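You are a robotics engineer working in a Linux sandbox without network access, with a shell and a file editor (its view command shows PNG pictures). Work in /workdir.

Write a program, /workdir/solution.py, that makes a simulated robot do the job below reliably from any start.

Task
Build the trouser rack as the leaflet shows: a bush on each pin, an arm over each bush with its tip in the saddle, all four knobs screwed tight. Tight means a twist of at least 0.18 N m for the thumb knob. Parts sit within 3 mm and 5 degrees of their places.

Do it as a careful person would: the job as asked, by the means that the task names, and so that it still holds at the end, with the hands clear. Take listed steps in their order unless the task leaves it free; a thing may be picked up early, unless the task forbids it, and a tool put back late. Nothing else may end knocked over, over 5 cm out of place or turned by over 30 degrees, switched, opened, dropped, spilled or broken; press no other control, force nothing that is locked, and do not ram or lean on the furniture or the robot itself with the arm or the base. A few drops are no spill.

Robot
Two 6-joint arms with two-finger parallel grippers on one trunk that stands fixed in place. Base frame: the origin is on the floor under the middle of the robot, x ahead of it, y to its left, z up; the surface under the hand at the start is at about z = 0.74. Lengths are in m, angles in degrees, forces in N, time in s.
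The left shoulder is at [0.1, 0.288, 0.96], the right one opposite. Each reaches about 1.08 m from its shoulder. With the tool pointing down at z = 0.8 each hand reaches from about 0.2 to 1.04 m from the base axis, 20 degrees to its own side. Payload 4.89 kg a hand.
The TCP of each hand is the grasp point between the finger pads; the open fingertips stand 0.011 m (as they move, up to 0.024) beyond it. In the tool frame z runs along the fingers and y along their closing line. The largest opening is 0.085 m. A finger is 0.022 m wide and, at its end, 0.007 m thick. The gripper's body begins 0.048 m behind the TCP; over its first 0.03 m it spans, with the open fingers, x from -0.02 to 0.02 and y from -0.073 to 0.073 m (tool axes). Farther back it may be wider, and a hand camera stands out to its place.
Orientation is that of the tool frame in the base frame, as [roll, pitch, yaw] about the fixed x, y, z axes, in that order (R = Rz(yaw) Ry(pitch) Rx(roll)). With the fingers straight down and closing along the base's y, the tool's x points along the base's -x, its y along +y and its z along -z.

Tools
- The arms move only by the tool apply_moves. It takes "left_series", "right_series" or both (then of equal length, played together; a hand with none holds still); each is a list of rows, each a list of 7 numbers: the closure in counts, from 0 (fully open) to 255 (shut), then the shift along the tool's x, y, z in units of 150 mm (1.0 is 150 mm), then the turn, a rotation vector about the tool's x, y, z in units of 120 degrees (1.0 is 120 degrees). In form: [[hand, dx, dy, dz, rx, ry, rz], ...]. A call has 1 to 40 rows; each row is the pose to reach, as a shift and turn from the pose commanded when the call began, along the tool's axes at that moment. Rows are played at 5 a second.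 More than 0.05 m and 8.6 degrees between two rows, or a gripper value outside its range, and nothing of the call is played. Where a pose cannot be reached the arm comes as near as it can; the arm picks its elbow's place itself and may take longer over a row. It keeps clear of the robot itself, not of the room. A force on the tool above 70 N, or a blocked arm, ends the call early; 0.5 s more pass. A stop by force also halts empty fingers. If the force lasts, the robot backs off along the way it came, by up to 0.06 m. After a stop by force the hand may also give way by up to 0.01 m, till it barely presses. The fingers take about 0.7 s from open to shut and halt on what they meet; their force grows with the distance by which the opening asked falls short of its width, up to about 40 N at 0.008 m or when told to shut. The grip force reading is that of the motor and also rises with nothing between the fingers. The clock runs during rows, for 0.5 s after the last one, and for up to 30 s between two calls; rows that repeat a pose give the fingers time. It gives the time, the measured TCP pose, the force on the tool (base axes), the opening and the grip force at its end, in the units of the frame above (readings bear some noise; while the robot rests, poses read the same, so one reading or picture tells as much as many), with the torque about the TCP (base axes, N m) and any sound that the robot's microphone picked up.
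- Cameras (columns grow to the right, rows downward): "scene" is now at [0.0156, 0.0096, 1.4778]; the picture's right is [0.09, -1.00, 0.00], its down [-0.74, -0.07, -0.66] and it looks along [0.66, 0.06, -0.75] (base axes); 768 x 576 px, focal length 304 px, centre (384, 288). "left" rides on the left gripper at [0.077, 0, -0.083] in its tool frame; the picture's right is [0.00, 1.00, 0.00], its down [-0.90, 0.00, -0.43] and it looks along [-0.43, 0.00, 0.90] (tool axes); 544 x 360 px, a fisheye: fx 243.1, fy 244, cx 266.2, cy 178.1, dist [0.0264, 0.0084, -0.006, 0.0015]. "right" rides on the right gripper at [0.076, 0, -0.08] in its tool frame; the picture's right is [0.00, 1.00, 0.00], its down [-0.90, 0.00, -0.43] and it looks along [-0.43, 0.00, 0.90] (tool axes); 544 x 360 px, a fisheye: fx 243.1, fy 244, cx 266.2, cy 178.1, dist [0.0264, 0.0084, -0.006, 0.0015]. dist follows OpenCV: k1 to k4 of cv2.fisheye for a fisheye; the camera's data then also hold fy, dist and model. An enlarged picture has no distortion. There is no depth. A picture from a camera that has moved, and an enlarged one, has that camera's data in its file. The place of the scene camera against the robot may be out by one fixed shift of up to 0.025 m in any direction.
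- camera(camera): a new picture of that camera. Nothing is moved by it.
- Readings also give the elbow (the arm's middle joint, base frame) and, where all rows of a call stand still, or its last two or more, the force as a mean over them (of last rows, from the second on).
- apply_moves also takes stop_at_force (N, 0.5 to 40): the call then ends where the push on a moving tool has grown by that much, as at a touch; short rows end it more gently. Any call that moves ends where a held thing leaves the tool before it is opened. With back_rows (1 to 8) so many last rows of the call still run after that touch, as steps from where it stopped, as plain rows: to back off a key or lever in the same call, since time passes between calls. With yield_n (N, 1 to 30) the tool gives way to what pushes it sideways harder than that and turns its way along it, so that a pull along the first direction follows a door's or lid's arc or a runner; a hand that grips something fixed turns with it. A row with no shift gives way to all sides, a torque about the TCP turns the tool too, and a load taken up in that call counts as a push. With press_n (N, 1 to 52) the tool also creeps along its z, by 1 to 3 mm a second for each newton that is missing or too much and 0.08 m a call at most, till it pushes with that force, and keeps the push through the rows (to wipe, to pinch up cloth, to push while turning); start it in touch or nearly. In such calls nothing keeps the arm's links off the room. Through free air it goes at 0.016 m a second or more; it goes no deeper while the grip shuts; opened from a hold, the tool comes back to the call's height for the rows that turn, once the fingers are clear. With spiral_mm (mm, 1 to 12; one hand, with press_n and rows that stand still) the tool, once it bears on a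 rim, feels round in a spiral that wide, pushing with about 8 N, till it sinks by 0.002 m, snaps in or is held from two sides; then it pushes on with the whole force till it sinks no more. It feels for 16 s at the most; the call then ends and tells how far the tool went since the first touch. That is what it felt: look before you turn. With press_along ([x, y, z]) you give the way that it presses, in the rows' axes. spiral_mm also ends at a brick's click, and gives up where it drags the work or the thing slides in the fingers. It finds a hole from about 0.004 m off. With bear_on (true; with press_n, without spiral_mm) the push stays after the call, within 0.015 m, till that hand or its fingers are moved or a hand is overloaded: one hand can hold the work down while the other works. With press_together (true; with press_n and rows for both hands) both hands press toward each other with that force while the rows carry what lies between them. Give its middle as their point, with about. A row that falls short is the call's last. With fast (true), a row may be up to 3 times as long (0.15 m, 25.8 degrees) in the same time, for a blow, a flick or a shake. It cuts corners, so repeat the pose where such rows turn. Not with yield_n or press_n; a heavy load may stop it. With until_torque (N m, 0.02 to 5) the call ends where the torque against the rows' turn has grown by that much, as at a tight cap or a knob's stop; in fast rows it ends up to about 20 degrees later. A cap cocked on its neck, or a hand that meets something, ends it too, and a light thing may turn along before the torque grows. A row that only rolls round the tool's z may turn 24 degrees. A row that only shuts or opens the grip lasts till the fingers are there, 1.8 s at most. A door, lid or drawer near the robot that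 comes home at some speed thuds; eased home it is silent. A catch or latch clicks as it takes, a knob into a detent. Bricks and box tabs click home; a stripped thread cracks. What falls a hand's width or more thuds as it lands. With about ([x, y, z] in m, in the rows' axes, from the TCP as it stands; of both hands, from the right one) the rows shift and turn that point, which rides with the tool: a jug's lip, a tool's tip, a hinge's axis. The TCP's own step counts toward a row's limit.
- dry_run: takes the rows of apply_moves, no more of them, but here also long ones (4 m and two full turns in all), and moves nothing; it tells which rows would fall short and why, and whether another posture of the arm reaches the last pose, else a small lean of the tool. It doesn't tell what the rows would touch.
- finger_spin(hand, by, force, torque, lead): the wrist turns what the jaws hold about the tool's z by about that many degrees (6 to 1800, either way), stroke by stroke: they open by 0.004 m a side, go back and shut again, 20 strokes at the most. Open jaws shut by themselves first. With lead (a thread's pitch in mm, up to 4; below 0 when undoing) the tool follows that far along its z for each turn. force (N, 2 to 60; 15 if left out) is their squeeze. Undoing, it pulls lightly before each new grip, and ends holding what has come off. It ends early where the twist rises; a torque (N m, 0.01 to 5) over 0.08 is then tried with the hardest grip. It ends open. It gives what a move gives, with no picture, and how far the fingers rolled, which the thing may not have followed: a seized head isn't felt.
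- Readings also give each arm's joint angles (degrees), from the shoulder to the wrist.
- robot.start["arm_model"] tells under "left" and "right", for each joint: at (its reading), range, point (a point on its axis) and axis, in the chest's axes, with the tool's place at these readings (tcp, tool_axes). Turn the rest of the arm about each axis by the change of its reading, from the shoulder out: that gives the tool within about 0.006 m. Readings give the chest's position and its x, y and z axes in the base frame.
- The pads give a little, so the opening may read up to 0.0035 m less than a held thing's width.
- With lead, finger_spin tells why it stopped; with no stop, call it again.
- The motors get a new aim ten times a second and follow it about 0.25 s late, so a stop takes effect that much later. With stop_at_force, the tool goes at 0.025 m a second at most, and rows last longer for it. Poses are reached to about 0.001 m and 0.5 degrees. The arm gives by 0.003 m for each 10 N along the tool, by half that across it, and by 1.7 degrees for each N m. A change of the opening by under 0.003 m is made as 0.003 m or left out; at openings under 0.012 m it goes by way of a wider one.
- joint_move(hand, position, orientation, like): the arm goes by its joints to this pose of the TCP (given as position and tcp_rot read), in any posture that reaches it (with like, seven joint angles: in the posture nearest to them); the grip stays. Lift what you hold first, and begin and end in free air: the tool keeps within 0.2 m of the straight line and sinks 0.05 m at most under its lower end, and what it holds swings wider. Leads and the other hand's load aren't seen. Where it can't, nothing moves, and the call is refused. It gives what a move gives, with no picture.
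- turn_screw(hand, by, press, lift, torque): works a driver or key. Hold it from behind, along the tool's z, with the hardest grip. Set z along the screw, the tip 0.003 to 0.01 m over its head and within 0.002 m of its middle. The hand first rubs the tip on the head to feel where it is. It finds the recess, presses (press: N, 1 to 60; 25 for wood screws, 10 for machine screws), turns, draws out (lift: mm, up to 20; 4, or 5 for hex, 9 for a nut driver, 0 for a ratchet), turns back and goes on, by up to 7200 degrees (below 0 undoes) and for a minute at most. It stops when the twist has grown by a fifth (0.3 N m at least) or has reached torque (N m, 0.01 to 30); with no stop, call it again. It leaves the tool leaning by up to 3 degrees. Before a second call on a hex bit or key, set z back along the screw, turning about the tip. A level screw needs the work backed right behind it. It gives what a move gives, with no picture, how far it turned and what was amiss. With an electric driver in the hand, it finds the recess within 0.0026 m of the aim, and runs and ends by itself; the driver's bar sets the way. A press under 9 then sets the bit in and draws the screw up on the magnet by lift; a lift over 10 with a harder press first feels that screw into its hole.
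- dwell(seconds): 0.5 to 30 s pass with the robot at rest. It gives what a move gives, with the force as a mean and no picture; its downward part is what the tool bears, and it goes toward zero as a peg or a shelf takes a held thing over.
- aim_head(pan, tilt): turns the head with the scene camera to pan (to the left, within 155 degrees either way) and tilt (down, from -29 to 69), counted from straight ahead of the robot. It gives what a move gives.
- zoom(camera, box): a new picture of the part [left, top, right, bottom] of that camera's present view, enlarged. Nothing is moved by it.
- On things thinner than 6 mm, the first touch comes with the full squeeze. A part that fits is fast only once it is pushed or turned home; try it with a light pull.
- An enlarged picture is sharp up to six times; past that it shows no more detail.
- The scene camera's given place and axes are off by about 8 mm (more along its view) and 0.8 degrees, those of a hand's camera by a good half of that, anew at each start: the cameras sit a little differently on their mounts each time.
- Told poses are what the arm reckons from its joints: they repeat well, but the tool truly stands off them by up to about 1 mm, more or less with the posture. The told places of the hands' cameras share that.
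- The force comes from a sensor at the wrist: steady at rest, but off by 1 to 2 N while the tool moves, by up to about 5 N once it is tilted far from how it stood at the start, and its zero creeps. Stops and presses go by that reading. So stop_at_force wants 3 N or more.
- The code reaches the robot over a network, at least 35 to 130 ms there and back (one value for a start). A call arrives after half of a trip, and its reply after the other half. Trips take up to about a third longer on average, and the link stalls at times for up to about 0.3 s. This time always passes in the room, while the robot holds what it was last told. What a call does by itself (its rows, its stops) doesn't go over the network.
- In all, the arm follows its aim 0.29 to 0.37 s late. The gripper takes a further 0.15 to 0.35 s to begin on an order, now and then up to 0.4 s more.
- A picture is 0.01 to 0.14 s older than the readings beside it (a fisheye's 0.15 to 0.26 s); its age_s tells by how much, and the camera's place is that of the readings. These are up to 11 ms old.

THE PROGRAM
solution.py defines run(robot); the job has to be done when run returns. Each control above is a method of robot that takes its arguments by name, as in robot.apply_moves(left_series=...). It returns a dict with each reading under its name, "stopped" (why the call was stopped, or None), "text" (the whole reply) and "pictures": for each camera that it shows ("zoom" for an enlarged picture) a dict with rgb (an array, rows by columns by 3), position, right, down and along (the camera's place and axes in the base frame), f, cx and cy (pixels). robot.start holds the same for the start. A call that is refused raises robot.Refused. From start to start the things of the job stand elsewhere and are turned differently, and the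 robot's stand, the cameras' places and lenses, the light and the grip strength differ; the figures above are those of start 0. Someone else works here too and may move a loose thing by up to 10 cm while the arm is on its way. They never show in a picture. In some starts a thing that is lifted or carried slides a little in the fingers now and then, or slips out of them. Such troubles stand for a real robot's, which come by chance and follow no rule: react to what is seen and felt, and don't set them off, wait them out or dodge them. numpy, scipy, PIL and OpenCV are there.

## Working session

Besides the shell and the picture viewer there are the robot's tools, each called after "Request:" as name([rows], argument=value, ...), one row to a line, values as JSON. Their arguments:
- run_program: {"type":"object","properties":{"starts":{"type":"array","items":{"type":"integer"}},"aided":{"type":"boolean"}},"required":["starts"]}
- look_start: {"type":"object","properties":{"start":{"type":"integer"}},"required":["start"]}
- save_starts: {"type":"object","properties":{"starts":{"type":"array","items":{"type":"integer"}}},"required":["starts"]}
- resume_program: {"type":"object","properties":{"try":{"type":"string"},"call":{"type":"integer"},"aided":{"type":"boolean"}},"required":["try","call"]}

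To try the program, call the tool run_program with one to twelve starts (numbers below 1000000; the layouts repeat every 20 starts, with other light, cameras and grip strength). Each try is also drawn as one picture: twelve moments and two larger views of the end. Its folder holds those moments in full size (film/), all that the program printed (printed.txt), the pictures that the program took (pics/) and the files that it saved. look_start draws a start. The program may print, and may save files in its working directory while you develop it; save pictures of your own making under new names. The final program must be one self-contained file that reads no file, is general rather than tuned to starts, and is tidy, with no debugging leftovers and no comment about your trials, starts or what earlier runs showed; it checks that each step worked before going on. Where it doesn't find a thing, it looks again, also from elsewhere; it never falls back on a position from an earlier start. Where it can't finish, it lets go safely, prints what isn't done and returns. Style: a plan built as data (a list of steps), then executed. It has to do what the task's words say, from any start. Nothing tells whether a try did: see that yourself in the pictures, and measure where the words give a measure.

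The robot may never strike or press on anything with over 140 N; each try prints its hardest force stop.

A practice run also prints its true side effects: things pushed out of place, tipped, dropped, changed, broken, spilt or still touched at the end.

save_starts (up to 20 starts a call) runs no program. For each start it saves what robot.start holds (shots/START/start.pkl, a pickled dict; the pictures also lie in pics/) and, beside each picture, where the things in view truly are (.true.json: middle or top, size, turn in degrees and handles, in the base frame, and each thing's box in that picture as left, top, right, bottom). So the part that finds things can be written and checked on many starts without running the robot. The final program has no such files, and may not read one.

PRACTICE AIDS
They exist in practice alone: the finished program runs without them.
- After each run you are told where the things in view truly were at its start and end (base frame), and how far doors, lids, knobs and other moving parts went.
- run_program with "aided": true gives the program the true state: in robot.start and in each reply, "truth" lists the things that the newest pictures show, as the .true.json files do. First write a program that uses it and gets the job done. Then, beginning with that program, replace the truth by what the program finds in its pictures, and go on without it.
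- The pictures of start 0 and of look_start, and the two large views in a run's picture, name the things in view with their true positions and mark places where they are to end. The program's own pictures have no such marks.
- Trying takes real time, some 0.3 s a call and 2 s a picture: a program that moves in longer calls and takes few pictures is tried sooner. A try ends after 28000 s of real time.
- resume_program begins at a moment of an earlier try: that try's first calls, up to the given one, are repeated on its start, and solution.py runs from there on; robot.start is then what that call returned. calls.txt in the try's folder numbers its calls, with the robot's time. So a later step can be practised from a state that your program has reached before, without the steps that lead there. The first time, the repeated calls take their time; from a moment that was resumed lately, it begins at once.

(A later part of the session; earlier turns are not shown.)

```bash
cd /workdir/dev; cat src/50_hand.py src/55_bench.py src/60_setup.py
```

```text
# ---------------------------------------------------------------------------------------- hands

SHOULDER = np.array([0.06, 0.42, 0.96])     # where the left arm's first two axes cross
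ARM_SPAN, ARM_FOLDED = 0.812, 0.19          # from there to the wrist, at the most and at the least
ARM_OFFSET, WRIST_LINK, WRIST_TO_TCP = 0.133, 0.1, 0.242
TWIST_LIMIT = 172.0
SHUT = 255
SIDEWAYS_GIVE, LENGTHWAYS_GIVE = 0.15 * MM, 0.3 * MM       # for each newton on the tool


def counts(gap):
    return float(np.interp(gap, [0.0, 0.0133, 0.0285, 0.0525, 0.085], [SHUT, 215, 170, 100, 0]))


class Hand:
    """One arm with its gripper and camera."""

    def __init__(self, robot, side):
        self.robot, self.side = robot, side
        self.sign = 1 if side == "left" else -1
        self.reply = robot.start
        self.lens = robot.start["pictures"][side]
        self.mount = inverse(self.pose) @ told_pose(self.lens)
        self.aim, self.samples = self.pose, 1
        self.grip = 0
        self.held = None        # the part between the fingers, in the tool's frame

    def reading(self, name):
        return np.array(self.reply[f"{self.side}_{name}"], float)

    @property
    def pose(self):
        pose = shift(self.reading("position"))
        pose[:3, :3] = Rotation.from_euler("xyz", self.reading("tcp_rot"), degrees=True).as_matrix()
        return pose

    @property
    def gap(self):
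        return float(self.reading("finger_gap"))

    @property
    def force(self):
        return self.reading("contact_force")

    @property
    def torque(self):
        return self.reading("ft_torque")[2]

    @property
    def twist(self):
        return self.posture(self.aim)[1]

    def posture(self, tool):
        """The reach left to spare and the last joint's twist with the tool at this pose."""
        wrist = place(tool, -WRIST_TO_TCP * Z) - SHOULDER * [1, self.sign, 1]
        aside = np.degrees(np.arcsin(min(1.0, ARM_OFFSET / np.hypot(*wrist[:2]))))
        across = turn(Z, heading(wrist) + self.sign * aside)[:3, 1]
        link = unit(np.cross(tool[:3, 2], across))
        spare = ARM_SPAN - np.linalg.norm(wrist - (wrist @ across) * across - WRIST_LINK * link)
        return spare, heading(-link @ tool[:3, :2])

    def reaches(self, tool):
        spare, twist = self.posture(tool)
        return 0 < spare < ARM_SPAN - ARM_FOLDED and abs(twist) <= TWIST_LIMIT

    def path(self, start, goal, step):
        """Poses from start to goal, with the wrist turning the way that its range allows."""
        (yaw, lean), (end_yaw, end_lean) = yaw_and_lean(start), yaw_and_lean(goal)
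        twist = self.posture(goal)[1] - self.posture(start)[1]
        sweep = twist + wrap(end_yaw - yaw - twist)
        way = origin(goal) - origin(start)
        n = int(max(np.linalg.norm(way) / step, (abs(sweep) + distance(lean, end_lean)) / 8)) + 1
        return [tool_pose(origin(start) + k * way, yaw + k * sweep, lean + k * (end_lean - lean))
                for k in np.arange(1, n + 1) / n]

    def series(self, rows):
        """(closure, pose) rows in the form that the robot takes."""
        steps = [(grip, inverse(self.aim) @ goal) for grip, goal in rows]
        return {f"{self.side}_series": [np.r_[grip, origin(step) / 0.15, rotation(step) / 120].round(6).tolist()
                                        for grip, step in steps]}

    def play(self, rows, **options):
        """Plays (closure, pose) rows and tells why they were stopped, if they were."""
        for first in range(0, len(rows), 40):
            batch = rows[first:first + 40]
            self.reply = self.robot.apply_moves(**self.series(batch), **options)
            self.grip, goal = batch[-1]
            self.track(goal)
            if self.reply["stopped"]:
                return self.reply["stopped"]
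        return None

    def track(self, goal):
        """Keeps the commanded pose, from which rows count, in step with the noisy readings."""
        error = inverse(goal) @ self.pose
        astray = np.linalg.norm(origin(error)) > 3 * MM or np.linalg.norm(rotation(error)) > 2
        self.samples = 1 if astray or self.reply["stopped"] else min(self.samples + 1, 5)
        self.aim = goal @ shift(origin(error) / self.samples) @ turn(rotation(error) / self.samples)

    def move(self, *goals, step=0.04, rest=0, gap=None):
        """Goes through free air by way of these poses."""
        grip = self.grip if gap is None else counts(gap)
        poses = [pose for a, b in zip((self.aim,) + goals, goals) for pose in self.path(a, b, step)]
        stopped = self.play([(grip, pose) for pose in poses + poses[-1:] * rest])
        if stopped or distance(origin(self.pose), origin(goals[-1])) > 8 * MM:
            raise Failed(f"the {self.side} hand did not get to its place ({stopped or 'it fell short'})")

    def feel(self, goal, force, step=4 * MM):
        """Goes slowly toward the goal and tells whether it met something on the way."""
        poses = self.path(self.aim, goal, step)
        return bool(self.play([(self.grip, pose) for pose in poses], stop_at_force=force))

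    def press(self, goal):
        """Goes a short way to a goal that may lie just inside something, and gives the force at rest there."""
        poses = self.path(self.aim, goal, 2 * MM)
        if not self.play([(self.grip, pose) for pose in poses + poses[-1:] * 3]):
            self.aim = goal
        return self.force

    def roll(self, rows, **options):
        """Plays (closure, degrees about the tool's z, way along it) rows and tells whether they were stopped."""
        series = [[float(grip), 0.0, 0.0, float(way / 0.15), 0.0, 0.0, float(degrees / 120)]
                  for grip, degrees, way in rows]
        self.reply = self.robot.apply_moves(**{f"{self.side}_series": series}, **options)
        self.grip, degrees, way = rows[-1]
        self.track(self.aim @ shift(way * Z) @ turn(Z, degrees))
        return bool(self.reply["stopped"])

    def steady_torque(self):
        """The mean of a few readings of the torque about the vertical."""
        readings = [self.torque]
        for _ in range(3):
            self.reply = self.robot.dwell(seconds=0.5)
            readings.append(self.torque)
        return float(np.mean(readings))

    def set_gap(self, gap):
        self.play([(counts(gap), self.aim)])

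    def zoom(self, box):
        picture = self.robot.zoom(camera=self.side, box=[int(v) for v in box])["pictures"]["zoom"]
        return Shot(picture, self.pose @ self.mount, self.pose, self.gap)

    def look(self, point, radius):
        """An enlarged picture of what lies within this radius of the point."""
        return self.zoom(Shot(self.lens, self.pose @ self.mount).box_round(point, radius))


# ---------------------------------------------------------------------------------- the bench

CARRY = 110         # mm over the board at which the TCP crosses the work
MAX_LEAN = 36

# Of each sort of part: the opening that it is approached with (mm), the least scores for spotting
# and for recognising it, and its height (mm) as it meets what it goes on and once it is seated.
Sort = collections.namedtuple("Sort", "opening spotted recognised meets seat")
SORTS = {BUSH: Sort(30, 0.38, 0.42, PIN_TOP, RAIL_TOP),
         ARM: Sort(26, 0.70, 0.38, BUSH_TOP + 6, ARM_AXIS),
         KNOB: Sort(40, 0.62, 0.28, PIN_TOP - 0.8, BUSH_TOP)}

# Places on the table to look for parts at, in mm from the frame's middle and toward the hand's side.
LOOKOUTS = ((0, 330), (0, 90), (-110, 200), (110, 250), (0, 520), (110, 0), (-110, -100), (0, -250))


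def lengthways(arm):
    """The smaller of the two yaws at which the tool lies along the arm."""
    return (heading(arm.pose[:3, 0]) + 90) % 180 - 90


class Bench:
    """The robot's hands and what is known of the work on the table."""

    def __init__(self, robot):
        self.robot = robot
        self.hands = {side: Hand(robot, side) for side in ("left", "right")}
        self.frame = Thing(FRAME, shift(0.58, 0, BOARD_TOP))
        self.squared = False    # whether a seated arm has given the frame's exact heading
        self.fitted = []        # (body, pin) of the parts on the frame
        self.loose = []         # parts spotted on the table
        self.lately = None      # where the part being dealt with was let go
        self.spoilt = []        # grips on that part that did not work

    def at(self, x, y, z):
        return self.frame.pose @ shift(x * MM, y * MM, z * MM)

    def local(self, point):
        return place(inverse(self.frame.pose), point) / MM

    def seat(self, body, pin):
        return Thing(body, self.at(PIN_X, pin, SORTS[body].seat))

    def rack(self, but=None):
        return [self.frame] + [self.seat(*part) for part in self.fitted if part != but]

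    def room(self, points):
        """How far these points keep off the rack and the loose parts."""
        return min(thing.clearance(points).min() for thing in self.rack() + self.loose)

    def leeway(self, points):
        """How far these points keep off the surroundings."""
        return Thing(SURROUNDINGS, self.frame.pose).clearance(points).min()

    def note_fitted(self, part, pin):
        """Adds a seated part to the rack; an arm also shows how the frame lies after the pressing."""
        self.fitted.append((part.body, pin))
        self.lately = None
        if part.body is ARM:
            pose = shift(*origin(part.pose)[:2], self.frame.pose[2, 3]) @ turn(Z, heading(part.pose[:3, 0]))
            self.frame, self.squared = Thing(FRAME, pose @ shift(-PIN_X * MM, -pin * MM, 0)), True

    def forget(self, part):
        """Takes a part that the hand is about to fetch off the list of loose ones."""
        self.loose = [thing for thing in self.loose if part.clearance(thing.middle)[0] > 7 * MM]

    def travel(self, hand, goal, gap=None):
        """Takes the hand to the goal over the top of the work, turning far only where there is room."""
        way = [raised(pose, max(0, CARRY - self.local(origin(pose))[2])) for pose in (hand.aim, goal)]
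        if abs(hand.posture(goal)[1] - hand.twist) > 100:
            clearing = origin(self.at(-40, 150 * hand.sign, CARRY + 20))
            way[1:1] = [shift(clearing - origin(pose)) @ pose for pose in way]
        elif distance(origin(hand.aim)[:2], origin(goal)[:2]) < 6 * MM:
            way = []
        hand.move(*way, goal, step=0.025 if hand.held else 0.04, rest=2, gap=gap)

    def stand(self, hand, tool, gap=None):
        """Takes the hand to a viewpoint, or as near to it as its reach and the surroundings allow."""
        points = hull(gap or hand.gap)
        home = unit((SHOULDER * [1, hand.sign, 1] - origin(tool)) * [1, 1, 0])
        for _ in range(80):
            if hand.posture(tool)[0] > 2 * MM and self.leeway(place(tool, points)) > 0:
                break
            tool = shift(4 * MM * home) @ tool
        self.travel(hand, tool, gap)

    def choose(self, hand, options, gap, floor):
        """The cheapest of the (cost, tool pose) options, once the want of room at each is counted in."""
        points = np.vstack([hull(gap) - back * Z for back in (0, 0.03)])
        choice, least = None, np.inf
        options = [(cost + abs(hand.posture(tool)[1]) / 15, tool) for cost, tool in options
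                   if hand.reaches(tool) and hand.reaches(tool @ shift(-0.045 * Z))]
        for cost, tool in sorted(options, key=lambda option: option[0]):
            if cost >= least:
                break
            there = place(tool, points)
            room = min(there[:, 2].min() - floor + 5 * MM, self.room(there))
            cost += max(0, 6 - min(room, self.leeway(there)) / MM) ** 3
            if cost < least and room > 0:
                choice, least = tool, cost
        if choice is None:
            raise Cramped(f"the {hand.side} hand has no room or reach there")
        return choice

    def survey(self, hand, x, y):
        """Notes the loose parts that a look from high above this place shows."""
        self.stand(hand, tool_pose(origin(self.at(x - 70, y, 240))), gap=0.085)
        shot = hand.zoom((100, 0, 432, 240))
        view, rack = TopView(shot, origin(self.at(x, y, 8))), self.rack()
        self.loose = []
        for body, sort in SORTS.items():
            for thing in view.spot(body):
                spots = place(thing.pose, body.middle + np.outer((-0.08, 0, 0.08), X) * (body is ARM))
                sightlines = spots[:, None] + np.linspace(0, 0.07, 15)[:, None] * unit(shot.eye - spots)[:, None]
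                gaps = [min(fixed.clearance(line).min() for fixed in rack) for line in sightlines]
                if thing.match > sort.spotted and max(gaps) > 3 * MM:
                    self.loose.append(thing)

    def looks(self, hand, spot, radius, yaw, views, gap):
        """Enlarged pictures of a spot from (mm aside, degrees of turn) viewpoints close over it."""
        over, shots = np.r_[spot[:2], max(BOARD_TOP + CARRY * MM, spot[2] + 0.08)], []
        for aside, degrees in views:
            self.stand(hand, tool_pose(over, yaw + degrees) @ shift(aside * MM * Y), gap)
            shots.append(hand.look(spot, radius))
        return shots

    def examine(self, hand, guess, screens):
        """The pose of the part near the guess, from close looks at it; an arm is first seen as a whole."""
        gap = SORTS[guess.body].opening * MM
        if guess.body is not ARM:
            views = [(45, 0), (-45, 0), (0, 60 * hand.sign)]
            shots = self.looks(hand, guess.middle, 0.035, heading(self.frame.pose[:3, 0]), views, gap)
            return recognise_round(guess, shots, screens)
        over, wide = tool_pose(np.r_[guess.middle[:2], BOARD_TOP + 0.22], lengthways(guess)), []
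        for aside in (0.055, -0.055):
            self.stand(hand, over @ shift(-0.015, aside, 0), gap=0.085)
            wide.append(hand.zoom((115, 0, 417, 302)))
        eye = eye_near(guess, wide, screens)
        if eye.match < 0.25:
            return Thing(ARM, guess.pose)
        close = self.looks(hand, eye.middle, 0.05, lengthways(eye), [(-50, 0), (50, 0)], gap)
        return recognise_arm(eye, wide, close, screens)

    def guesses(self, hand, body):
        """Yields likely poses of a loose part: where it lately was, then on ever more of the table."""
        if self.lately:
            yield self.lately
        for least_y in (0, -np.inf):        # the hand's own side first
            tried = []
            for x, y in LOOKOUTS:
                for _ in range(3):
                    self.survey(hand, x, y * hand.sign)
                    fresh = [thing for thing in self.loose if thing.body is body
                             and self.local(thing.middle)[1] * hand.sign > least_y
                             and abs(self.local(thing.middle)[0]) < 260
                             and hand.posture(tool_pose(thing.middle))[0] > 0
                             and all(distance(thing.middle, spot) > 12 * MM for spot in tried)]
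                    if not fresh:
                        break
                    near = (self.lately or self.frame).middle
                    guess = min(fresh, key=lambda thing: distance(thing.middle, near) / 0.3 - thing.match)
                    tried.append(guess.middle)
                    yield guess

    def find(self, hand, body):
        """The pose of a part of this body that is not fitted yet."""
        for guess in self.guesses(hand, body):
            part = self.examine(hand, guess, self.rack())
            taken = any(distance(part.middle, self.seat(*it).middle) < 0.01 for it in self.fitted if it[0] is body)
            if part.match > SORTS[body].recognised and not taken:
                return part
        raise Failed(f"no loose {body.name} is to be seen within the {hand.side} hand's reach")


# ------------------------------------------------------------------ the frame and the cameras

def park(bench):
    """Takes both hands clear of the work and out of the head camera's sight."""
    for hand in sorted(bench.hands.values(), key=lambda hand: hand.aim[2, 3]):
        rest = tool_pose((0.45, 0.52 * hand.sign, 1.06))
        if not np.allclose(hand.aim, rest, atol=0.01):
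            bench.travel(hand, rest)


def take_turn(bench, side):
    """The hand of this side, once the other one is out of its way."""
    hand = bench.hands[side]
    if any(other.aim[2, 3] < 1.05 for other in bench.hands.values() if other is not hand):
        park(bench)
    return hand


def spot_frame(bench):
    """Finds the frame to within a few centimetres with the head camera."""
    park(bench)
    for pan, tilt in ((0, 52), (0, 40), (20, 52), (-20, 52)):
        bench.robot.aim_head(pan=pan, tilt=tilt)
        picture = bench.robot.camera(camera="scene")["pictures"]["scene"]
        guess = Thing(FRAME, turn(Z, pan) @ shift(0.74 / np.tan(np.radians(tilt)), 0, BOARD_TOP))
        shots = [Shot(picture, raised(told_pose(picture), out)) for out in (-20, 0, 20)]
        frame = best(recognise_frame(guess, [shot], 250, 5, range(-30, 31, 3)) for shot in shots)
        if frame.match > 0.35:
            bench.frame, bench.squared = frame, False
            return
    raise Failed("the head camera does not show the frame")


def find_frame(bench, side):
    """Finds the frame to within a few millimetres with a hand camera."""
    hand, shots = take_turn(bench, side), []
    for yaw in (0, 60 * hand.sign):
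        bench.stand(hand, tool_pose(origin(bench.at(-20, 20 * hand.sign, 190)), yaw), None if hand.held else 0.085)
        shots.append(hand.zoom((110, 0, 422, 290)))
    frame = recognise_frame(bench.frame, shots, 90, 2, range(-3, 4))
    if frame.match < 0.25:
        raise Failed(f"the {side} camera does not show the frame")
    bench.frame = frame


def find_fingers(bench, side):
    """Corrects the place of a hand's camera by where it sees the finger pads."""
    hand = take_turn(bench, side)
    for x, y, gap in ((-60, 0, 0.0285), (-90, 60, 0.024), (-30, 100, 0.032)):
        bench.stand(hand, tool_pose(origin(bench.at(x, y * hand.sign, CARRY))), gap)
        shot = hand.look(place(hand.pose, 0.01 * Z), 0.035)
        pads = scan(shot.screens.pop(), [shot], lattice((15, 15, 18), 1.5), 1.0)
        pads = fit(pads, [shot], (5, 5, 5, 0, 0, 0), (1, 0.5, 0.25, 0.12))
        if pads.match > 0.45:
            hand.mount = inverse(pads.pose) @ shot.camera
            return
    raise Failed(f"the {side} camera does not show its fingers")


def true_up_camera(bench, side, pin):
    """Corrects the pose of a hand's camera so that a seated bush is in one place from every viewpoint."""
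    hand, bush, shots = take_turn(bench, side), bench.seat(BUSH, pin), []
    for aside, height, yaw in ((0, 0, 80), (50, 0, 0), (0, 80, 0), (-50, 0, 0), (0, 0, -80)):
        bench.stand(hand, tool_pose(origin(bench.at(PIN_X, pin + aside, CARRY + height)), yaw), 0.04)
        shots.append(hand.look(bush.middle, 0.03))
    bush = recognise_round(bush, shots, [bench.frame])
    # The unknowns: the camera's shift (mm) and turn about the fingertips (degrees), and the bush's shift (mm).
    tips = 0.02 * Z
    ray = unit(tips - origin(hand.mount))
    rows = [np.c_[0.4 * np.eye(3) - 0.33 * np.outer(ray, ray), np.zeros((3, 6))], 0.15 * np.eye(3, 9, 3)]
    misses = [np.zeros(6)]
    for shot in shots:
        seen = sharpen(bush, [shot], (1, 1, 1, 0.5, 0.5, 0), [bench.frame])
        if seen.match < SORTS[BUSH].recognised:
            raise Failed(f"the {side} camera does not show the bush from all sides")
        point = place(inverse(shot.tool), seen.middle)
        ray = unit(point - origin(hand.mount))
        weight = np.eye(3) - 0.8 * np.outer(ray, ray)
        lever = np.radians(np.cross(np.eye(3), (point - tips) / MM)).T
        rows.append(weight @ np.c_[np.eye(3), lever, -shot.tool[:3, :3].T])
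        misses.append(weight @ (place(inverse(shot.tool), bush.middle) - point) / MM)
    change = np.linalg.lstsq(np.vstack(rows), np.concatenate(misses), rcond=None)[0]
    hand.mount = shift(change[:3] * MM) @ turn_about(tips, turn(change[3:6])) @ hand.mount


def sight(bench, hand, pin, tool):
    """The uppermost thing on a pin, seen from both sides of this tool pose; the frame is set by the pin."""
    body, height = BARE_PIN, 0
    if (ARM, pin) in bench.fitted:
        body = PIN_WITH_ARM
    elif (BUSH, pin) in bench.fitted:
        body, height = BUSH, RAIL_TOP
    foot = bench.at(PIN_X, pin, (BOARD_TOP - bench.frame.pose[2, 3]) / MM)
    top, shots = Thing(body, raised(foot, height)), []
    for aside in (0.06, -0.06):
        view = tool @ shift(0, aside, -0.045)
        bench.stand(hand, raised(view, CARRY - bench.local(origin(view))[2]))
        shots.append(hand.look(top.middle, 0.028))
    top = scan(top, shots, lattice((9, 9, 1), 0.75), 0.5)
    top = fit(top, shots, (1, 1, 0.7, 0, 0, 0), (0.5, 0.3, 0.15))
    if top.match < (0.4 if body is BUSH else 0.25):
        raise Moved("the pin is not where the frame was last seen")
    end = fit(Thing(PIN_END, raised(top.pose, -height)), shots, (0.2, 0.2, 0, 0, 0, 0), (0.2, 0.15))
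    bench.frame = bench.frame.moved(shift(origin(end.pose) - origin(bench.at(PIN_X, pin, 0))))
    return top


def sight_both(bench, hand, pin, tool):
    """Like sight, and the frame's heading is set by the line to the next pin."""
    other = next(y for y in PIN_YS if y * pin > 0 and y != pin)
    across = bench.frame.pose[:3, 1] * (other - pin) * MM
    sight(bench, hand, other, shift(across) @ tool)
    there = origin(bench.at(PIN_X, other, 0))
    top = sight(bench, hand, pin, tool)
    here = origin(bench.at(PIN_X, pin, 0))
    if abs(distance(here, there) - np.linalg.norm(across)) > 1.2 * MM:
        raise Moved("the pins do not seem to stand as far apart as they should")
    bench.frame = bench.frame.moved(turn_about(here, turn(Z, heading(there - here) - heading(across))))
    return top
```

```bash
cd /workdir/dev; cat src/65_handle.py src/70_build.py src/80_plan.py
```

```text
# ---------------------------------------------------------------- taking and putting down parts

def lowest(thing):
    """The height of a part's lowest point; of an arm, that of its eye."""
    thing = Thing(EYE, thing.pose) if thing.body is ARM else thing
    return thing.edges(thing.middle + X)[0][:, 2].min()


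def arm_grips(arm, floor):
    """Yields (cost, tool pose) for grips on the sleeve near the eye, as deep as the floor allows."""
    along = arm.pose[:3, 0]
    for back, way in itertools.product((55, 70, 85), (0, 180)):
        point = place(arm.pose, -back * MM * X)
        depth = min(point[2] - floor - 1.2 * MM, 10 * MM)
        tool = tool_pose(point, heading(along) + way, swing(along * [1, 1, 0], along))
        yield back - 55 + way / 6, tool @ shift((depth - fingertip(0.014)) * Z)


def round_grips(part):
    """Yields (cost, tool pose) for grips across a bush's or knob's axis; the nearer along it, the cheaper."""
    for spin, pitch in itertools.product(range(0, 360, 30 if part.body is KNOB else 15), range(-180, 180, 10)):
        slant = np.sin(np.radians(pitch))
        tool = turn(Y, pitch + 180)
        if abs(pitch) <= 40:
            tips = np.array([-5.5 * slant, 0, (5.4 if part.body is BUSH else 2.6) + 10.5 * abs(slant)]) * MM
        else:
            tips = part.body.middle + 4 * MM * tool[:3, 2]
        tool = part.pose @ turn(Z, spin) @ shift(tips) @ tool @ shift(-fingertip(0.014) * Z)
        lean = angle_between(tool[:3, 2], -Z)
        if lean <= MAX_LEAN:
            yield 0.6 * lean + abs(pitch), tool


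def under_arm(bench, part):
    over = part.middle + 0.03 * Z
    return part.body is not ARM and any(it.clearance(over)[0] < 16 * MM for it in bench.rack() if it.body is ARM)


def best_grip(bench, hand, part, pin):
    """The best grip that there is room for; what lies under a fitted arm is gripped from the side."""
    if len(bench.spoilt) > 1:
        raise Cramped(f"the {part.body.name} cannot be gripped where it is")
    if part.body is ARM:
        floor = min(bench.frame.pose[2, 3], place(part.pose, -0.055 * X)[2] - 7 * MM)
        to_seat = bench.seat(ARM, pin).pose @ turn(Z, -heading(part.pose[:3, 0])) @ shift(-origin(part.pose))
        grips = [(cost, tool) for cost, tool in arm_grips(part, floor) if hand.reaches(to_seat @ tool)]
    else:
        floor, grips = lowest(part), round_grips(part)
    if under_arm(bench, part):
        grips = [(cost, tool) for cost, tool in grips if abs(tool[:3, 2] @ bench.frame.pose[:3, 1]) > 0.3]
    grips = [(cost + 60 * any(np.allclose(tool, it, atol=0.4) for it in bench.spoilt), tool) for cost, tool in grips]
    return bench.choose(hand, grips, SORTS[part.body].opening * MM, floor)


def pick_up(bench, hand, part, tool):
    """Grips the part with the tool at this pose, and lifts it."""
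    body, opening = part.body, SORTS[part.body].opening * MM
    bench.travel(hand, tool @ shift(-0.045 * Z), opening)
    landmark = Thing(EYE, part.pose) if body is ARM else part
    again = fit(landmark, [hand.look(landmark.middle, 0.03)], (0.3, 0.3, 0, 0, 0, 0), (0.5, 0.3), bench.rack())
    if again.match < 0.6 * SORTS[body].recognised:
        raise Failed(f"the {body.name} is no longer where it was seen")
    bench.spoilt.append(tool)
    if hand.feel(tool, 6):
        if distance(origin(hand.pose), origin(tool)) > 4 * MM:
            raise Failed(f"the fingers met something on their way down to the {body.name}")
        hand.move(hand.pose @ shift(-MM * Z))
    hand.set_gap(0)
    held = part.moved(inverse(hand.pose))
    pinch = place(held.pose, place(inverse(held.pose), np.zeros(3)) * X) if body is ARM else held.middle
    along = held.pose[:3, 0] if body is ARM else held.axis
    hand.held = held.moved(shift(-pinch * Y) @ turn_about(pinch, turn(swing(along, along * [1, 0, 1]))))
    if hand.gap < 9 * MM:
        raise Failed(f"the fingers missed the {body.name}")
    bench.spoilt.clear()
    if under_arm(bench, part):
        across = bench.frame.pose[:3, 1]
        out = shift(-0.022 * np.sign(tool[:3, 2] @ across) * across)
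        hand.move(raised(hand.aim, 4), out @ raised(hand.aim, 4), step=0.006)
    hand.move(hand.aim @ shift(-0.045 * Z), step=0.012, rest=2)
    gauge(hand)


def gauge(hand):
    """Measures how the part sits between the fingers now."""
    body = hand.held.body
    if hand.gap < 9 * MM:
        raise Failed(f"the {body.name} has left the fingers")
    before = hand.held.moved(hand.pose)
    shots = [hand.look(origin(before.pose) if body is ARM else before.middle, 0.028)]
    slack, pitches = (1, 0.3, 1, 0.5, 3, 0), (0, -10, 10, -20, 20)
    if body is ARM:
        shots.append(hand.zoom((166, 0, 366, 200)))
        slack, pitches = (1, 1, 2, 5, 2, 0.5), (0, -2, 2, -4, 4, -7, 7, -10, 10)
    offsets = lattice((8, 0, 8), 1) @ hand.pose[:3, :3].T
    pinch, across = place(hand.pose, 0.016 * Z), hand.pose[:3, 1]
    shifted = best(scan(before.moved(turn_about(pinch, turn(across, pitch))), shots, offsets, 0.7) for pitch in pitches)
    still, shifted = (sharpen(fit(start, shots, slack, (0.6,)), shots, slack) for start in (before, shifted))
    now = shifted if shifted.match > 1.15 * still.match else still
    if now.match < 0.6 * SORTS[body].recognised:
        raise Failed(f"the {body.name} does not show between the fingers")
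    hand.held = now.moved(inverse(hand.pose))


def release(hand, gap):
    """Opens the fingers and draws them straight back."""
    hand.set_gap(gap)
    hand.held = None
    hand.move(hand.aim @ shift(-0.045 * Z), step=0.015)


def put_down(bench, hand):
    """Stands the held part on a free place, as near upright as the hand can lean, and tells where."""
    held, opening = hand.held, SORTS[hand.held.body].opening * MM
    if held.body is ARM:
        places = [bench.at(PIN_X, y * hand.sign, RAIL_TOP) for y in (90, 0)]
    else:
        spots = ((-40, 90), (-40, 0), (0, 290), (-60, 340), (60, 340), (0, 390))
        places = [bench.at(x, y * hand.sign, 0) for x, y in spots]
        freest = max(places, key=lambda spot: min(0.06, bench.room(origin(spot)), bench.leeway(origin(spot))))
        places = [freest @ turn(Z, spin) for spin in range(0, 360, 20)]
    options = []
    for spot in places:
        tool = spot @ inverse(held.pose)
        lean = yaw_and_lean(tool)[1]
        tool = turn_about(origin(spot), turn(unit(lean), min(0, MAX_LEAN - 3 - np.linalg.norm(lean)))) @ tool
        options.append((0, shift((spot[2, 3] - lowest(held.moved(tool))) * Z) @ tool))
    tool = bench.choose(hand, options, opening, bench.frame.pose[2, 3])
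    bench.travel(hand, raised(tool, 30))
    hand.feel(raised(tool, -1), 5)
    part = held.moved(hand.pose)
    release(hand, opening)
    return part.moved(turn_about(origin(part.pose), turn(swing(part.axis, Z)))) if part.axis[2] > 0.6 else part


def draw_out(bench, hand, part):
    """Draws a part out of a tight spot with the shut fingertips on its top, an arm by its eye; tells where to."""
    spot = grip = part.middle
    headings = np.arange(0, 360, 15)
    if part.body is ARM:
        spot, grip = origin(part.pose), place(part.pose, -0.07 * X)
        headings = lengthways(part) + np.array([-90, 90])
    way = max((0.025 * turn(Z, a)[:3, 0] for a in headings),
              key=lambda way: bench.room(grip + way / 3) + min(bench.room(grip + way), bench.leeway(spot + way)))
    top = spot + way / 8 + (spot[2] - lowest(part) + fingertip(0)) * Z
    tool = bench.choose(hand, [(0, tool_pose(top, yaw)) for yaw in range(-180, 180, 15)], 0, lowest(part))
    bench.spoilt.clear()
    bench.travel(hand, raised(tool, 30), 0)
    hand.feel(raised(tool, -6), 4)
    hand.move(raised(hand.aim, -1), shift(way) @ raised(hand.aim, -1), step=3 * MM, rest=1)
    hand.move(raised(hand.aim, 40), step=0.01)
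    return part.moved(shift(way))


def let_go(bench, hand):
    """Frees a hand after a step has failed: what it still holds is put down, and it draws back."""
    if hand.held and hand.gap > 9 * MM:
        return put_down(bench, hand)
    lost = hand.held and hand.held.moved(hand.pose)
    if lost or bench.local(origin(hand.pose))[2] < CARRY - 5:
        release(hand, max(0.03, hand.gap + (0.012 if hand.grip == SHUT else 0)))
    return lost and lost.moved(shift((bench.frame.pose[2, 3] - lowest(lost)) * Z))


# ---------------------------------------------------------------------------- building the rack

# How far askew (degrees) a part may sit in the fingers and still be put on its pin.
ASKEW = {BUSH: MAX_LEAN, ARM: 26, KNOB: 8}
# Where to try (mm from where the pin is seen) until the part goes on.
TRIES = ((0, 0), (0, 0), (0.6, 0), (-0.6, 0), (0, 0.6), (0, -0.6), (1.2, 0), (-1.2, 0), (0, 1.2), (0, -1.2))
THREAD_PITCH = 1 * MM
KNOB_GRIP = 26      # mm from a knob's foot up to the TCP
TIGHT, WELL_TIGHT = 0.21, 0.27      # N m; the task asks for 0.18


def bringing(hand, target):
    """The tool pose that brings the held part to the target; a round part keeps its heading."""
    if hand.held.body is ARM:
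        return target @ inverse(hand.held.pose)
    part = hand.held.moved(hand.aim)
    return shift(origin(target)) @ turn(swing(part.axis, Z)) @ shift(-origin(part.pose)) @ hand.aim


def slide_on(hand, meeting, free):
    """Lowers a bush from where it meets the pin, and tells whether it went over it."""
    for _ in range(2):
        push = hand.press(raised(meeting, -3)) - free
        meeting = shift(push * [1, 1, 0] * SIDEWAYS_GIVE) @ meeting
        if push[2] < 2:
            hand.feel(raised(meeting, RAIL_TOP - PIN_TOP), 8)
            return True
    return False


def hook_on(hand, meeting, free):
    """Lowers an arm's eye over the bush as far as it easily goes; a tight one is pressed home later."""
    hand.feel(raised(meeting, ARM_AXIS - SORTS[ARM].meets), 6, step=1.5 * MM)
    return hand.pose[2, 3] < meeting[2, 3] + MM


def start_thread(hand, meeting, free):
    """Presses a knob on the pin and turns it a little; a light pull tells whether the thread took it."""
    for depth in (1, 2, 3):
        pressed = raised(meeting, -depth)
        if (hand.press(pressed) - free)[2] > 1:
            break
    foot, sweep = place(meeting, origin(hand.held.pose)), min(120, hand.twist + TWIST_LIMIT)
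    hand.move(*(turn_about(foot, turn(Z, -a)) @ pressed for a in np.linspace(0, sweep, 18)))
    for _ in range(4):
        pull = (free - hand.press(raised(hand.aim, 0.9)))[2]
        if pull > 1.8:
            hand.press(raised(hand.aim, -pull * LENGTHWAYS_GIVE / MM))
            return True
    return False


def put_on(bench, hand, pin):
    """Puts the held part on its pin and lets go of it."""
    body, sort = hand.held.body, SORTS[hand.held.body]
    spins = [0] if body is ARM else range(0, 360, 15)
    options = [(0, bench.seat(body, pin).pose @ turn(Z, spin) @ inverse(hand.held.pose)) for spin in spins]
    tool = bench.choose(hand, options, sort.opening * MM, bench.frame.pose[2, 3])
    top = (sight_both if body is ARM and not bench.squared else sight)(bench, hand, pin, tool)
    centre = bench.local(origin(top.pose))
    for x, y in TRIES:
        target = bench.at(centre[0] + x, centre[1] + y, sort.meets)
        bench.travel(hand, raised(shift(origin(target) - place(tool, origin(hand.held.pose))) @ tool, 18))
        gauge(hand)
        if angle_between(hand.held.axis, -Z) > ASKEW[body] + 4:
            raise Failed(f"the {body.name} has shifted too far in the fingers")
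        meeting = bringing(hand, target)
        hand.move(raised(meeting, 12), raised(meeting, 2.5), step=0.01, rest=3)
        if {BUSH: slide_on, ARM: hook_on, KNOB: start_thread}[body](hand, meeting, hand.force):
            release(hand, sort.opening * MM)
            return
        hand.move(raised(hand.aim, (meeting[2, 3] - hand.aim[2, 3]) / MM + 18), step=0.008)
    raise Failed(f"the {body.name} does not go on its pin")


def fetch(bench, hand, part, pin):
    """Takes a loose part to its pin, or first to where it can be gripped better, and tells where it is."""
    bench.forget(part)
    try:
        pick_up(bench, hand, part, best_grip(bench, hand, part, pin))
    except Cramped:
        return draw_out(bench, hand, part)
    if angle_between(hand.held.axis, -Z) > ASKEW[part.body]:
        return put_down(bench, hand)
    put_on(bench, hand, pin)
    return bench.seat(part.body, pin)


def on_pin(bench, part, pin):
    """Whether the part is round its pin, however high."""
    x, y, z = bench.local(origin(part.pose))
    return np.hypot(x - PIN_X, y - pin) < 4.5 and z < PIN_TOP + 1 and angle_between(part.axis, Z) < 10


def proud(bench, part):
    """By how many mm a part on its pin stands higher than its seat."""
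    return bench.local(origin(part.pose))[2] - SORTS[part.body].seat


def in_saddle(bench, arm, pin):
    _, y, z = bench.local(place(arm.pose, TIP))
    return abs(y - pin) < 10 and abs(z - ARM_AXIS) < 6


def lay_tip(bench, hand, arm, pin):
    """Swings an arm whose eye is on its bush until its tip lies in the saddle."""
    opening = SORTS[ARM].opening * MM
    tool, home = (tool_pose(place(it.pose, -0.225 * X) + 0.0135 * Z, heading(it.pose[:3, 0]))
                  for it in (arm, bench.seat(ARM, pin)))
    bench.travel(hand, raised(tool, 45), opening)
    hand.feel(tool, 6)
    hand.set_gap(0)
    over = raised(home, 12)
    hand.move(shift((over[2, 3] - tool[2, 3]) * Z) @ tool, over, step=4 * MM)
    hand.feel(home, 5)
    release(hand, opening)


def press_home(bench, hand, part):
    """Pushes a tight bush by its flange, or an arm by its eye, with a fingertip on either side of the pin."""
    gap, face = 0.017, RAIL_TOP + 4 if part.body is BUSH else ARM_AXIS + 6
    x, y, z = bench.local(origin(part.pose))
    home = tool_pose(origin(bench.at(x, y, face)) + fingertip(gap) * Z, heading(bench.frame.pose[:3, 0]))
    bench.travel(hand, raised(home, 30), gap)
    hand.feel(home, 10)
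    for depth in (5, 11, 16, 20, 23):       # the robot's arm is the spring
        push = hand.press(raised(home, -depth))[2]
        if push > 45 or (push > 18 and hand.pose[2, 3] < home[2, 3] + 0.5 * MM):
            break
    hand.press(raised(hand.pose, -1))
    release(hand, gap + 0.012)


def fit_part(bench, side, body, pin):
    """Looks at the part and does what it needs next, until it is seen to sit on its pin."""
    hand, sort, presses = take_turn(bench, side), SORTS[body], 0
    for _ in range(10):
        part = bench.lately = bench.find(hand, body)
        perched = proud(bench, part) > sort.meets - sort.seat - 1.5
        if not on_pin(bench, part, pin) or (perched and presses):
            bench.lately, presses = fetch(bench, hand, part, pin), 0
        elif body is not KNOB and proud(bench, part) > (1.0, 1.5, 2.2)[min(presses, 2)]:
            press_home(bench, hand, part)
            presses += 1
        elif body is ARM and not in_saddle(bench, part, pin):
            lay_tip(bench, hand, part, pin)
            bench.lately = bench.seat(body, pin)
        else:
            bench.note_fitted(part, pin)
            return
    raise Failed(f"the {body.name} does not come to sit on its pin")


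def steps_to(degrees):
    return np.linspace(0, degrees, int(abs(degrees) / 23.9) + 2)[1:]


def regrip(hand, centre, back):
    """Opens the fingers, winds the wrist back, shuts them on the knob again and gives the torque's zero."""
    apart = counts(0.044)
    hand.roll([(apart, 0, 0)] + [(apart, -a, 0) for a in steps_to(back)])
    hand.move(tool_pose(centre, yaw_and_lean(hand.aim)[0]))
    zero = hand.torque
    hand.set_gap(0)
    if abs(hand.gap - 0.027) > 3 * MM:
        raise Failed("the fingers did not shut on the knob")
    return zero


def pull_tight(hand, zero):
    """Turns the gripped knob on by small steps, and gives the highest twist that it bore."""
    twists = [0.0]
    while max(twists) < WELL_TIGHT and len(twists) < 14 and hand.twist > -TWIST_LIMIT:
        hand.roll([(SHUT, 4, 0)] * 2)
        twists.append((hand.steady_torque() if hand.torque - zero > TIGHT else hand.torque) - zero)
        if max(twists) > TIGHT and twists[-1] < max(twists) - 0.03:
            break
    return max(twists)


def screw_tight(bench, side, pin):
    """Runs a knob down its thread stroke by stroke, pulls it tight and looks whether it is right down."""
    hand, screens = take_turn(bench, side), bench.rack(but=(KNOB, pin))
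    knob = bench.examine(hand, bench.seat(KNOB, pin), screens)
    if knob.match < SORTS[KNOB].recognised or not on_pin(bench, knob, pin):
        raise Moved("the knob is not where its pin was last seen")
    centre = knob.middle + (KNOB_GRIP * MM - KNOB.middle[2]) * Z
    bottom = bench.at(0, 0, SORTS[KNOB].seat + KNOB_GRIP)[2, 3]
    tool = tool_pose(centre, heading(knob.pose[:3, 0]) % 30)
    bench.travel(hand, raised(tool, 25), 0.044)
    if hand.feel(tool, 6):
        raise Failed("the fingers met something on their way down to the knob")
    for _ in range(16):
        regrip(hand, centre, 30 * ((TWIST_LIMIT - hand.twist) // 30))
        start = hand.twist
        stroke = steps_to(30 * ((TWIST_LIMIT + start) // 30))
        stopped = hand.roll([(SHUT, a, a / 360 * THREAD_PITCH) for a in stroke], until_torque=0.12)
        centre[2] = max(bottom, centre[2] - (start - hand.twist) / 360 * THREAD_PITCH)
        if stopped and pull_tight(hand, regrip(hand, centre, 60 * (hand.twist < 0))) > TIGHT:
            break
    else:
        raise Failed("the knob does not come tight")
    release(hand, 0.044)
    knob = bench.examine(hand, bench.seat(KNOB, pin), screens)
    if not on_pin(bench, knob, pin) or proud(bench, knob) > 2.5:
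        raise Failed("the knob is tight but not down on its arm")


# ------------------------------------------------------------------------------------- the plan

Step = collections.namedtuple("Step", "title action arguments")
STATIONS = [("left" if pin > 0 else "right", "outer" if abs(pin) > 90 else "inner", pin) for pin in PIN_YS]
ATTEMPTS = 8


def fitting(body):
    return [Step(f"put the {body.name} on the {which} {side} pin", fit_part, (side, body, pin))
            for side, which, pin in STATIONS]


PLAN = [
    Step("spot the frame", spot_frame, ()),
    *(Step(f"see the {side} hand's fingers", find_fingers, (side,)) for side in ("right", "left")),
    Step("find the frame", find_frame, ("left",)),
    *fitting(BUSH),
    *(Step(f"true up the {side} camera", true_up_camera, (side, pin))
      for side, which, pin in reversed(STATIONS) if which == "outer"),
    *fitting(ARM),
    *(step for fit_knob, (side, which, pin) in zip(fitting(KNOB), STATIONS)
      for step in (fit_knob, Step(f"screw the {which} {side} knob tight", screw_tight, (side, pin)))),
    Step("take the hands clear", park, ()),
]


def recover(bench, trouble):
    """Frees the hands after a failure, and finds the frame anew if that is in doubt."""
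    try:
        for hand in bench.hands.values():
            bench.lately = let_go(bench, hand) or bench.lately
        if isinstance(trouble, Moved):
            spot_frame(bench)
            find_frame(bench, "left")
    except (Failed, bench.robot.Refused) as more:
        print(f"While recovering: {more}")


def carry_out(bench, step):
    for _ in range(ATTEMPTS):
        try:
            step.action(bench, *step.arguments)
            return True
        except (Failed, bench.robot.Refused) as trouble:
            print(f"Trying to {step.title}: {trouble}")
            recover(bench, trouble)
    return False


def run(robot):
    bench = Bench(robot)
    for number, step in enumerate(PLAN):
        if not carry_out(bench, step):
            carry_out(bench, PLAN[-1])
            print("Not done: " + "; ".join(left.title for left in PLAN[number:-1] or PLAN[-1:]) + ".")
            return
    print("The rack is built: four bushes, four arms, four knobs screwed tight.")
```

```bash
cd /workdir/dev; cat build.sh trace.py chaos.py show.py t_arm.py lg.sh res.py ed.py; ls ../runs | tail -30; nproc; free -g; df -h /workdir | tail -1
```

```text
#!/bin/bash
# build.sh final | build.sh dev [python snippet]
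cd /workdir/dev; cat src/*.py > ../solution.py
if [ "$1" = dev ]; then cat trace.py >> ../solution.py; echo "$2" >> ../solution.py; fi
python3 -m py_compile ../solution.py && rm -rf ../__pycache__; wc -l ../solution.py


# ======== dev trace
import pickle, time, traceback, functools
np.set_printoptions(precision=1, suppress=True, linewidth=200)
_L=open('log.txt','w'); _S=[]; _E=[]; _B=[None]; _C=[0]; _T0=time.time(); _TR=[[]]
def _log(*a): _L.write('%6.1f '%_C[0]+' '.join(str(x) for x in a)+'\n'); _L.flush()
_print=print
def print(*a):
    _log('PRINT',*a)
    if 'Trying' not in str(a[0]): _print(str(a[0])[:90])
def _six(T): return np.r_[origin(T)*1000,rotation(T)]
def _loc(T): return _B[0].local(origin(T))
def _tool(T):
    y,l=yaw_and_lean(T); return '%s yaw %.0f lean %s'%(_loc(T),y,l[:2].round(0))
def _truth(t):
    c=[x for x in _TR[0] if t.body.name in x['name'] and 'size' in x]
    if not c: return ''
    x=min(c,key=lambda x:distance(x['centre'],t.middle)); return '| truth d%s t%s'%((t.middle-x['centre'])*1000,x.get('tilt'))
def _thing(t): return '%s %s tilt %.1f hd %.1f m %.2f %s'%(t.body.name,_loc(t.pose),angle_between(t.axis,Z),heading(t.pose[:3,0]),t.match,_truth(t))
_N={v:k for k,v in list(globals().items()) if isinstance(v,Body)}
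def _wrap(owner,name,after):
    f=getattr(owner,name) if owner else globals()[name]
    @functools.wraps(f)
    def g(*a,**k):
        n=len(_S); r=f(*a,**k); out=after(r,*a)
        if isinstance(out,tuple): _E.append((name,n,len(_S),_N[out[0].body],out[0].pose,out[0].match)); out='#%d '%(len(_E)-1)+out[1]
        if out is not None: _log(name,out)
        return r
    setattr(owner,name,g) if owner else globals().__setitem__(name,g)
def _shot(s,h,box):
    p=dict(s.picture); p['rgb']=cv2.imencode('.jpg',p['rgb'],[1,93,cv2.IMWRITE_JPEG_SAMPLING_FACTOR,cv2.IMWRITE_JPEG_SAMPLING_FACTOR_444])[1]; _S.append((p,s.camera,s.tool,s.gap,_C[0]))
_wrap(Hand,'zoom',_shot)
_wrap(Bench,'examine',lambda r,*a:(r,_thing(r)))
_wrap(None,'eye_near',lambda r,*a:'s%d '%(len(_S)-1)+_thing(r))
_wrap(Bench,'survey',lambda r,b,h,x,y:'s%d '%(len(_S)-1)+' '.join('%s%s%.2f'%(t.body.name[0],b.local(t.middle)[:2].astype(int),t.match) for t in b.loose))
_wrap(Bench,'choose',lambda r,b,h,o,gap,floor:_tool(r)+' room %.1f lee %.0f floor %.1f'%(b.room(place(r,hull(gap)))*1000,b.leeway(place(r,hull(gap)))*1000,(place(r,hull(gap))[:,2].min()-floor)*1000))
_wrap(None,'gauge',lambda r,h:(h.held.moved(h.pose),'%s axis %s gap %.1f m %.2f %s'%(np.array2string(origin(h.held.pose)*1000,precision=2),np.degrees(np.arcsin(np.r_[h.held.axis[:2],h.held.pose[1,0]])),h.gap*1000,h.held.match,_truth(h.held.moved(h.pose)))))
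_wrap(None,'sight',lambda r,b,*a:(r,'%s %s m %.2f frame %s'%(r.body.name,np.array2string(_loc(r.pose),precision=2),r.match,np.array2string(_six(b.frame.pose)[[0,1,2,5]],precision=2))))
_wrap(Hand,'press',lambda r,h,g:'F %s err %s'%(r,np.array2string((origin(h.pose)-origin(g))*1000,precision=2)))
_wrap(Hand,'feel',lambda r,h,g,f,*a:'%s F %s err %s'%(r,h.force,(origin(h.pose)-origin(g))*1000))
_wrap(Hand,'steady_torque',lambda r,h:'%.3f gap %.1f'%(r,h.gap*1000))
_wrap(Hand,'roll',lambda r,h,rows:'%s q6 %.0f F %s T %.2f gap %.1f'%(_loc(h.pose),h.reading('joint angles')[-1],h.force,h.torque,h.gap*1000) if rows[-1][2] else None)
for _n in ('slide_on','start_thread'): _wrap(None,_n,lambda r,h,m,f:'%s free %s'%(r,f))
for _n in ('pull_tight','press_home','put_down','lay_tip','draw_out'): _wrap(None,_n,lambda r,*a:_thing(r) if isinstance(r,Thing) else str(r))
def _step(r,b,s):
    x=''
    if 'fingers' in s.title or 'true up' in s.title: x=np.array2string(_six(b.hands[s.arguments[0]].mount@inverse(_M[s.arguments[0]])),precision=2)
    if 'frame' in s.title: x='%s %.2f'%(_six(b.frame.pose),b.frame.match)
    return '===== %s %s %s real %.0f call %d'%(s.title,r,x,time.time()-_T0,_Robot.n)
_wrap(None,'carry_out',_step)
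_M={}
def _init(r,b,robot): _B[0]=b; _M.update({k:h.mount for k,h in b.hands.items()})
_wrap(Bench,'__init__',_init)
_ST={}
def _snap():
    b=_B[0]
    if b: _ST[_Robot.n]=dict(frame=b.frame.pose.tolist(),fitted=[(_N[x],p) for x,p in b.fitted],hands={k:dict(mount=h.mount.tolist(),aim=h.aim.tolist(),grip=h.grip,held=h.held and (_N[h.held.body],h.held.pose.tolist())) for k,h in b.hands.items()})
def _restore(robot,st,n):
    robot=_Robot(robot); pics={}
    for side in ('left','right'): pics.update(robot.camera(camera=side)['pictures'])
    robot.start['pictures']=pics; b=Bench(robot); _Robot.n+=n
    b.frame=Thing(FRAME,np.array(st['frame'])); b.fitted=[(globals()[x],p) for x,p in st['fitted']]; b.squared=any(x is ARM for x,p in b.fitted)
    for k,v in st['hands'].items():
        h=b.hands[k]; h.mount=np.array(v['mount']); h.grip=v['grip']; h.held=v['held'] and Thing(globals()[v['held'][0]],np.array(v['held'][1]))
        if v.get('aim'): h.aim=np.array(v['aim']); h.samples=5
    return b
def _resumed(st,n,f):
    def run(robot):
        try: f(_restore(robot,st,n))
        except Exception: _log(traceback.format_exc()); raise
        finally: _dump()
    return run
def _dump(): _snap(); pickle.dump((_S,_E),open('trace.pkl','wb')); pickle.dump(_ST,open('state.pkl','wb'))
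class _Robot:
    n=0
    def __init__(s,r): s.r=r; s.start=r.start; s.Refused=r.Refused
    def __getattr__(s,name):
        def call(**k):
            _snap(); r=getattr(s.r,name)(**k); _Robot.n+=1; _C[0]=r.get('clock',_C[0])
            if r.get('truth') and name in('zoom','camera'): _TR[0]=r['truth']
            if r.get('stopped'): _log('STOP call',_Robot.n,r['stopped'][:230])
            for l in r['text'].split('\n'):
                if any(w in l.lower() for w in('sound','heard','short','microph')): _log('TEXT',l[:260])
            return r
        return call
_run=run
def run(robot):
    try: _run(_Robot(robot))
    except Exception: _log(traceback.format_exc()); raise
    finally: _dump()
# practice only: the program itself lets parts go on the way, to exercise the recovery code
PLAN=[s for s in PLAN if 'screw' not in s.title]
_rng=np.random.default_rng(); _done=set(); _real_put_on=put_on
def put_on(bench,h,pin):
    key=(h.held.body,pin)
    if key in _done or _rng.random()>.6: _done.add(key); return _real_put_on(bench,h,pin)
    _done.add(key); a=raised(h.aim,max(0,CARRY-bench.local(origin(h.aim))[2]))
    b=tool_pose(origin(bench.at(77 if key[0] is ARM else 132,pin,CARRY)),0 if key[0] is ARM else yaw_and_lean(a)[0])
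    P=h.path(h.aim,a,.025)+h.path(a,b,.025); n=_rng.integers(2,len(P)); g=counts(h.gap+.008)
    h.play([(SHUT if i<n-2 else g,p) for i,p in enumerate(P[:n+1])]); h.set_gap(.04); h.set_gap(0)
    raise Failed('LET FALL call %d at %s'%(_Robot.n,_loc(h.pose)))
"""show.py run items...   item: 12 = event #12 (overlay), s12 = shot 12"""
from lib import *
import sys
def trace(run):
    S,E=pickle.load(open(glob.glob(f'/workdir/runs/{run}/trace.pkl')[0],'rb'))
    def shot(i):
        p,c,t,g,_=S[i]; p=dict(p); p['rgb']=cv2.imdecode(p['rgb'],1); return Shot(p,c,t,g)
    return shot,E,S
if __name__=='__main__':
    ims=[]
    for a in sys.argv[1:]:
        if '_' in a: shot,E,S=trace(a)
        elif a[0]=='s': ims.append(shot(int(a[1:])).rgb.astype(np.uint8))
        elif a[0]=='t': ims+=[shot(i).rgb.astype(np.uint8) for i in range(len(S)) if abs(S[i][4]-float(a[1:]))<.4]
        else:
            n,i,j,b,P,m=E[int(a)]; ims+=[draw(shot(k),[Thing(globals()[b],P)]) for k in range(i,j)]
    tile(ims,cols=4,size=400 if len(ims)>3 else None)
from show import *
run='026_start101'; shot,E,S=trace(run); ST=pickle.load(open(f'/workdir/runs/{run}/state.pkl','rb')); F=Thing(FRAME,np.array(ST[min(ST)]['frame']))
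loc=lambda p:(place(inverse(F.pose),p)/MM).round(0); ims=[]
for s,y,e,a in ((2,313,0,4),(37,195,None,0),(40,381,13,-4),(49,105,16,8),(89,-315,26,0)):
    wide=[shot(s-1),shot(s)]; guess=spun(Thing(ARM,F.pose@shift(.112,y*MM,.006)),a*Z); t=time.time()
    eye=eye_near(guess,wide,[F]); t1=time.time(); close=[shot(x) for x in range(*E[e][1:3])] if e is not None else wide
    r=recognise_arm(eye,wide,close,[F]); print(s,loc(eye.middle),round(eye.match,2),round(heading(eye.pose[:3,0]),1),'|',loc(origin(r.pose)),loc(place(r.pose,-.272*X)),round(r.match,2),round(t1-t,1),round(time.time()-t1,1))
    ims.append(draw(wide[0],[r],grain=.5))
tile(ims[:4],cols=4,size=400)
#!/bin/bash
# lg.sh RUN from to [exclude-regex]: condensed log
awk -v a=$2 -v b=$3 '$1>=a && $1<=b' /workdir/runs/$1/log.txt | grep -Ev "${4:-STOP|feel False|gauge|sight|press F|slide_on|roll|steady}" | sed -E 's/Trying to [^:]*//; s/ +/ /g; s/\[ /[/g; s/\| truth //g; s/carry_out //; s/recognise_//; s/; the commanded.*//' | cut -c1-170
"""res.py RUN CALL < snippet defining go(b)"""
import sys,pickle,subprocess
st=pickle.load(open(f'/workdir/runs/{sys.argv[1]}/state.pkl','rb'))[int(sys.argv[2])]
subprocess.run(['/workdir/dev/build.sh','dev',sys.stdin.read()+f'\nrun=_resumed({st!r},{sys.argv[2]},go)\n'])
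def sub(f,a,b):
    p='/workdir/dev/src/'+f; import glob; p=glob.glob(p+'*')[0]; s=open(p).read(); assert s.count(a)==1,(f,s.count(a),a); open(p,'w').write(s.replace(a,b))
def between(f,a,z,b):
    p='/workdir/dev/src/'+f; import glob; p=glob.glob(p+'*')[0]; s=open(p).read(); i=s.index(a); j=s.index(z,i) if z else len(s); open(p,'w').write(s[:i]+b+s[j:])
016_start3
017_start3
018_start3
019_start3
019_start5
019_start7
020_start3
021_start3
022_start100
022_start101
022_start104
022_start107
022_start108
022_start109
022_start111
022_start113
022_start114
022_start115
023_start101
024_start101
025_start101
026_start101
027_start102
027_start106
027_start110
027_start112
027_start116
027_start117
027_start118
027_start119
2
               total        used        free      shared  buff/cache   available
Mem:               3           0           3           0           0           3
Swap:              0           0           0
/dev/vda        252G  4.5G   77G   6% /
```

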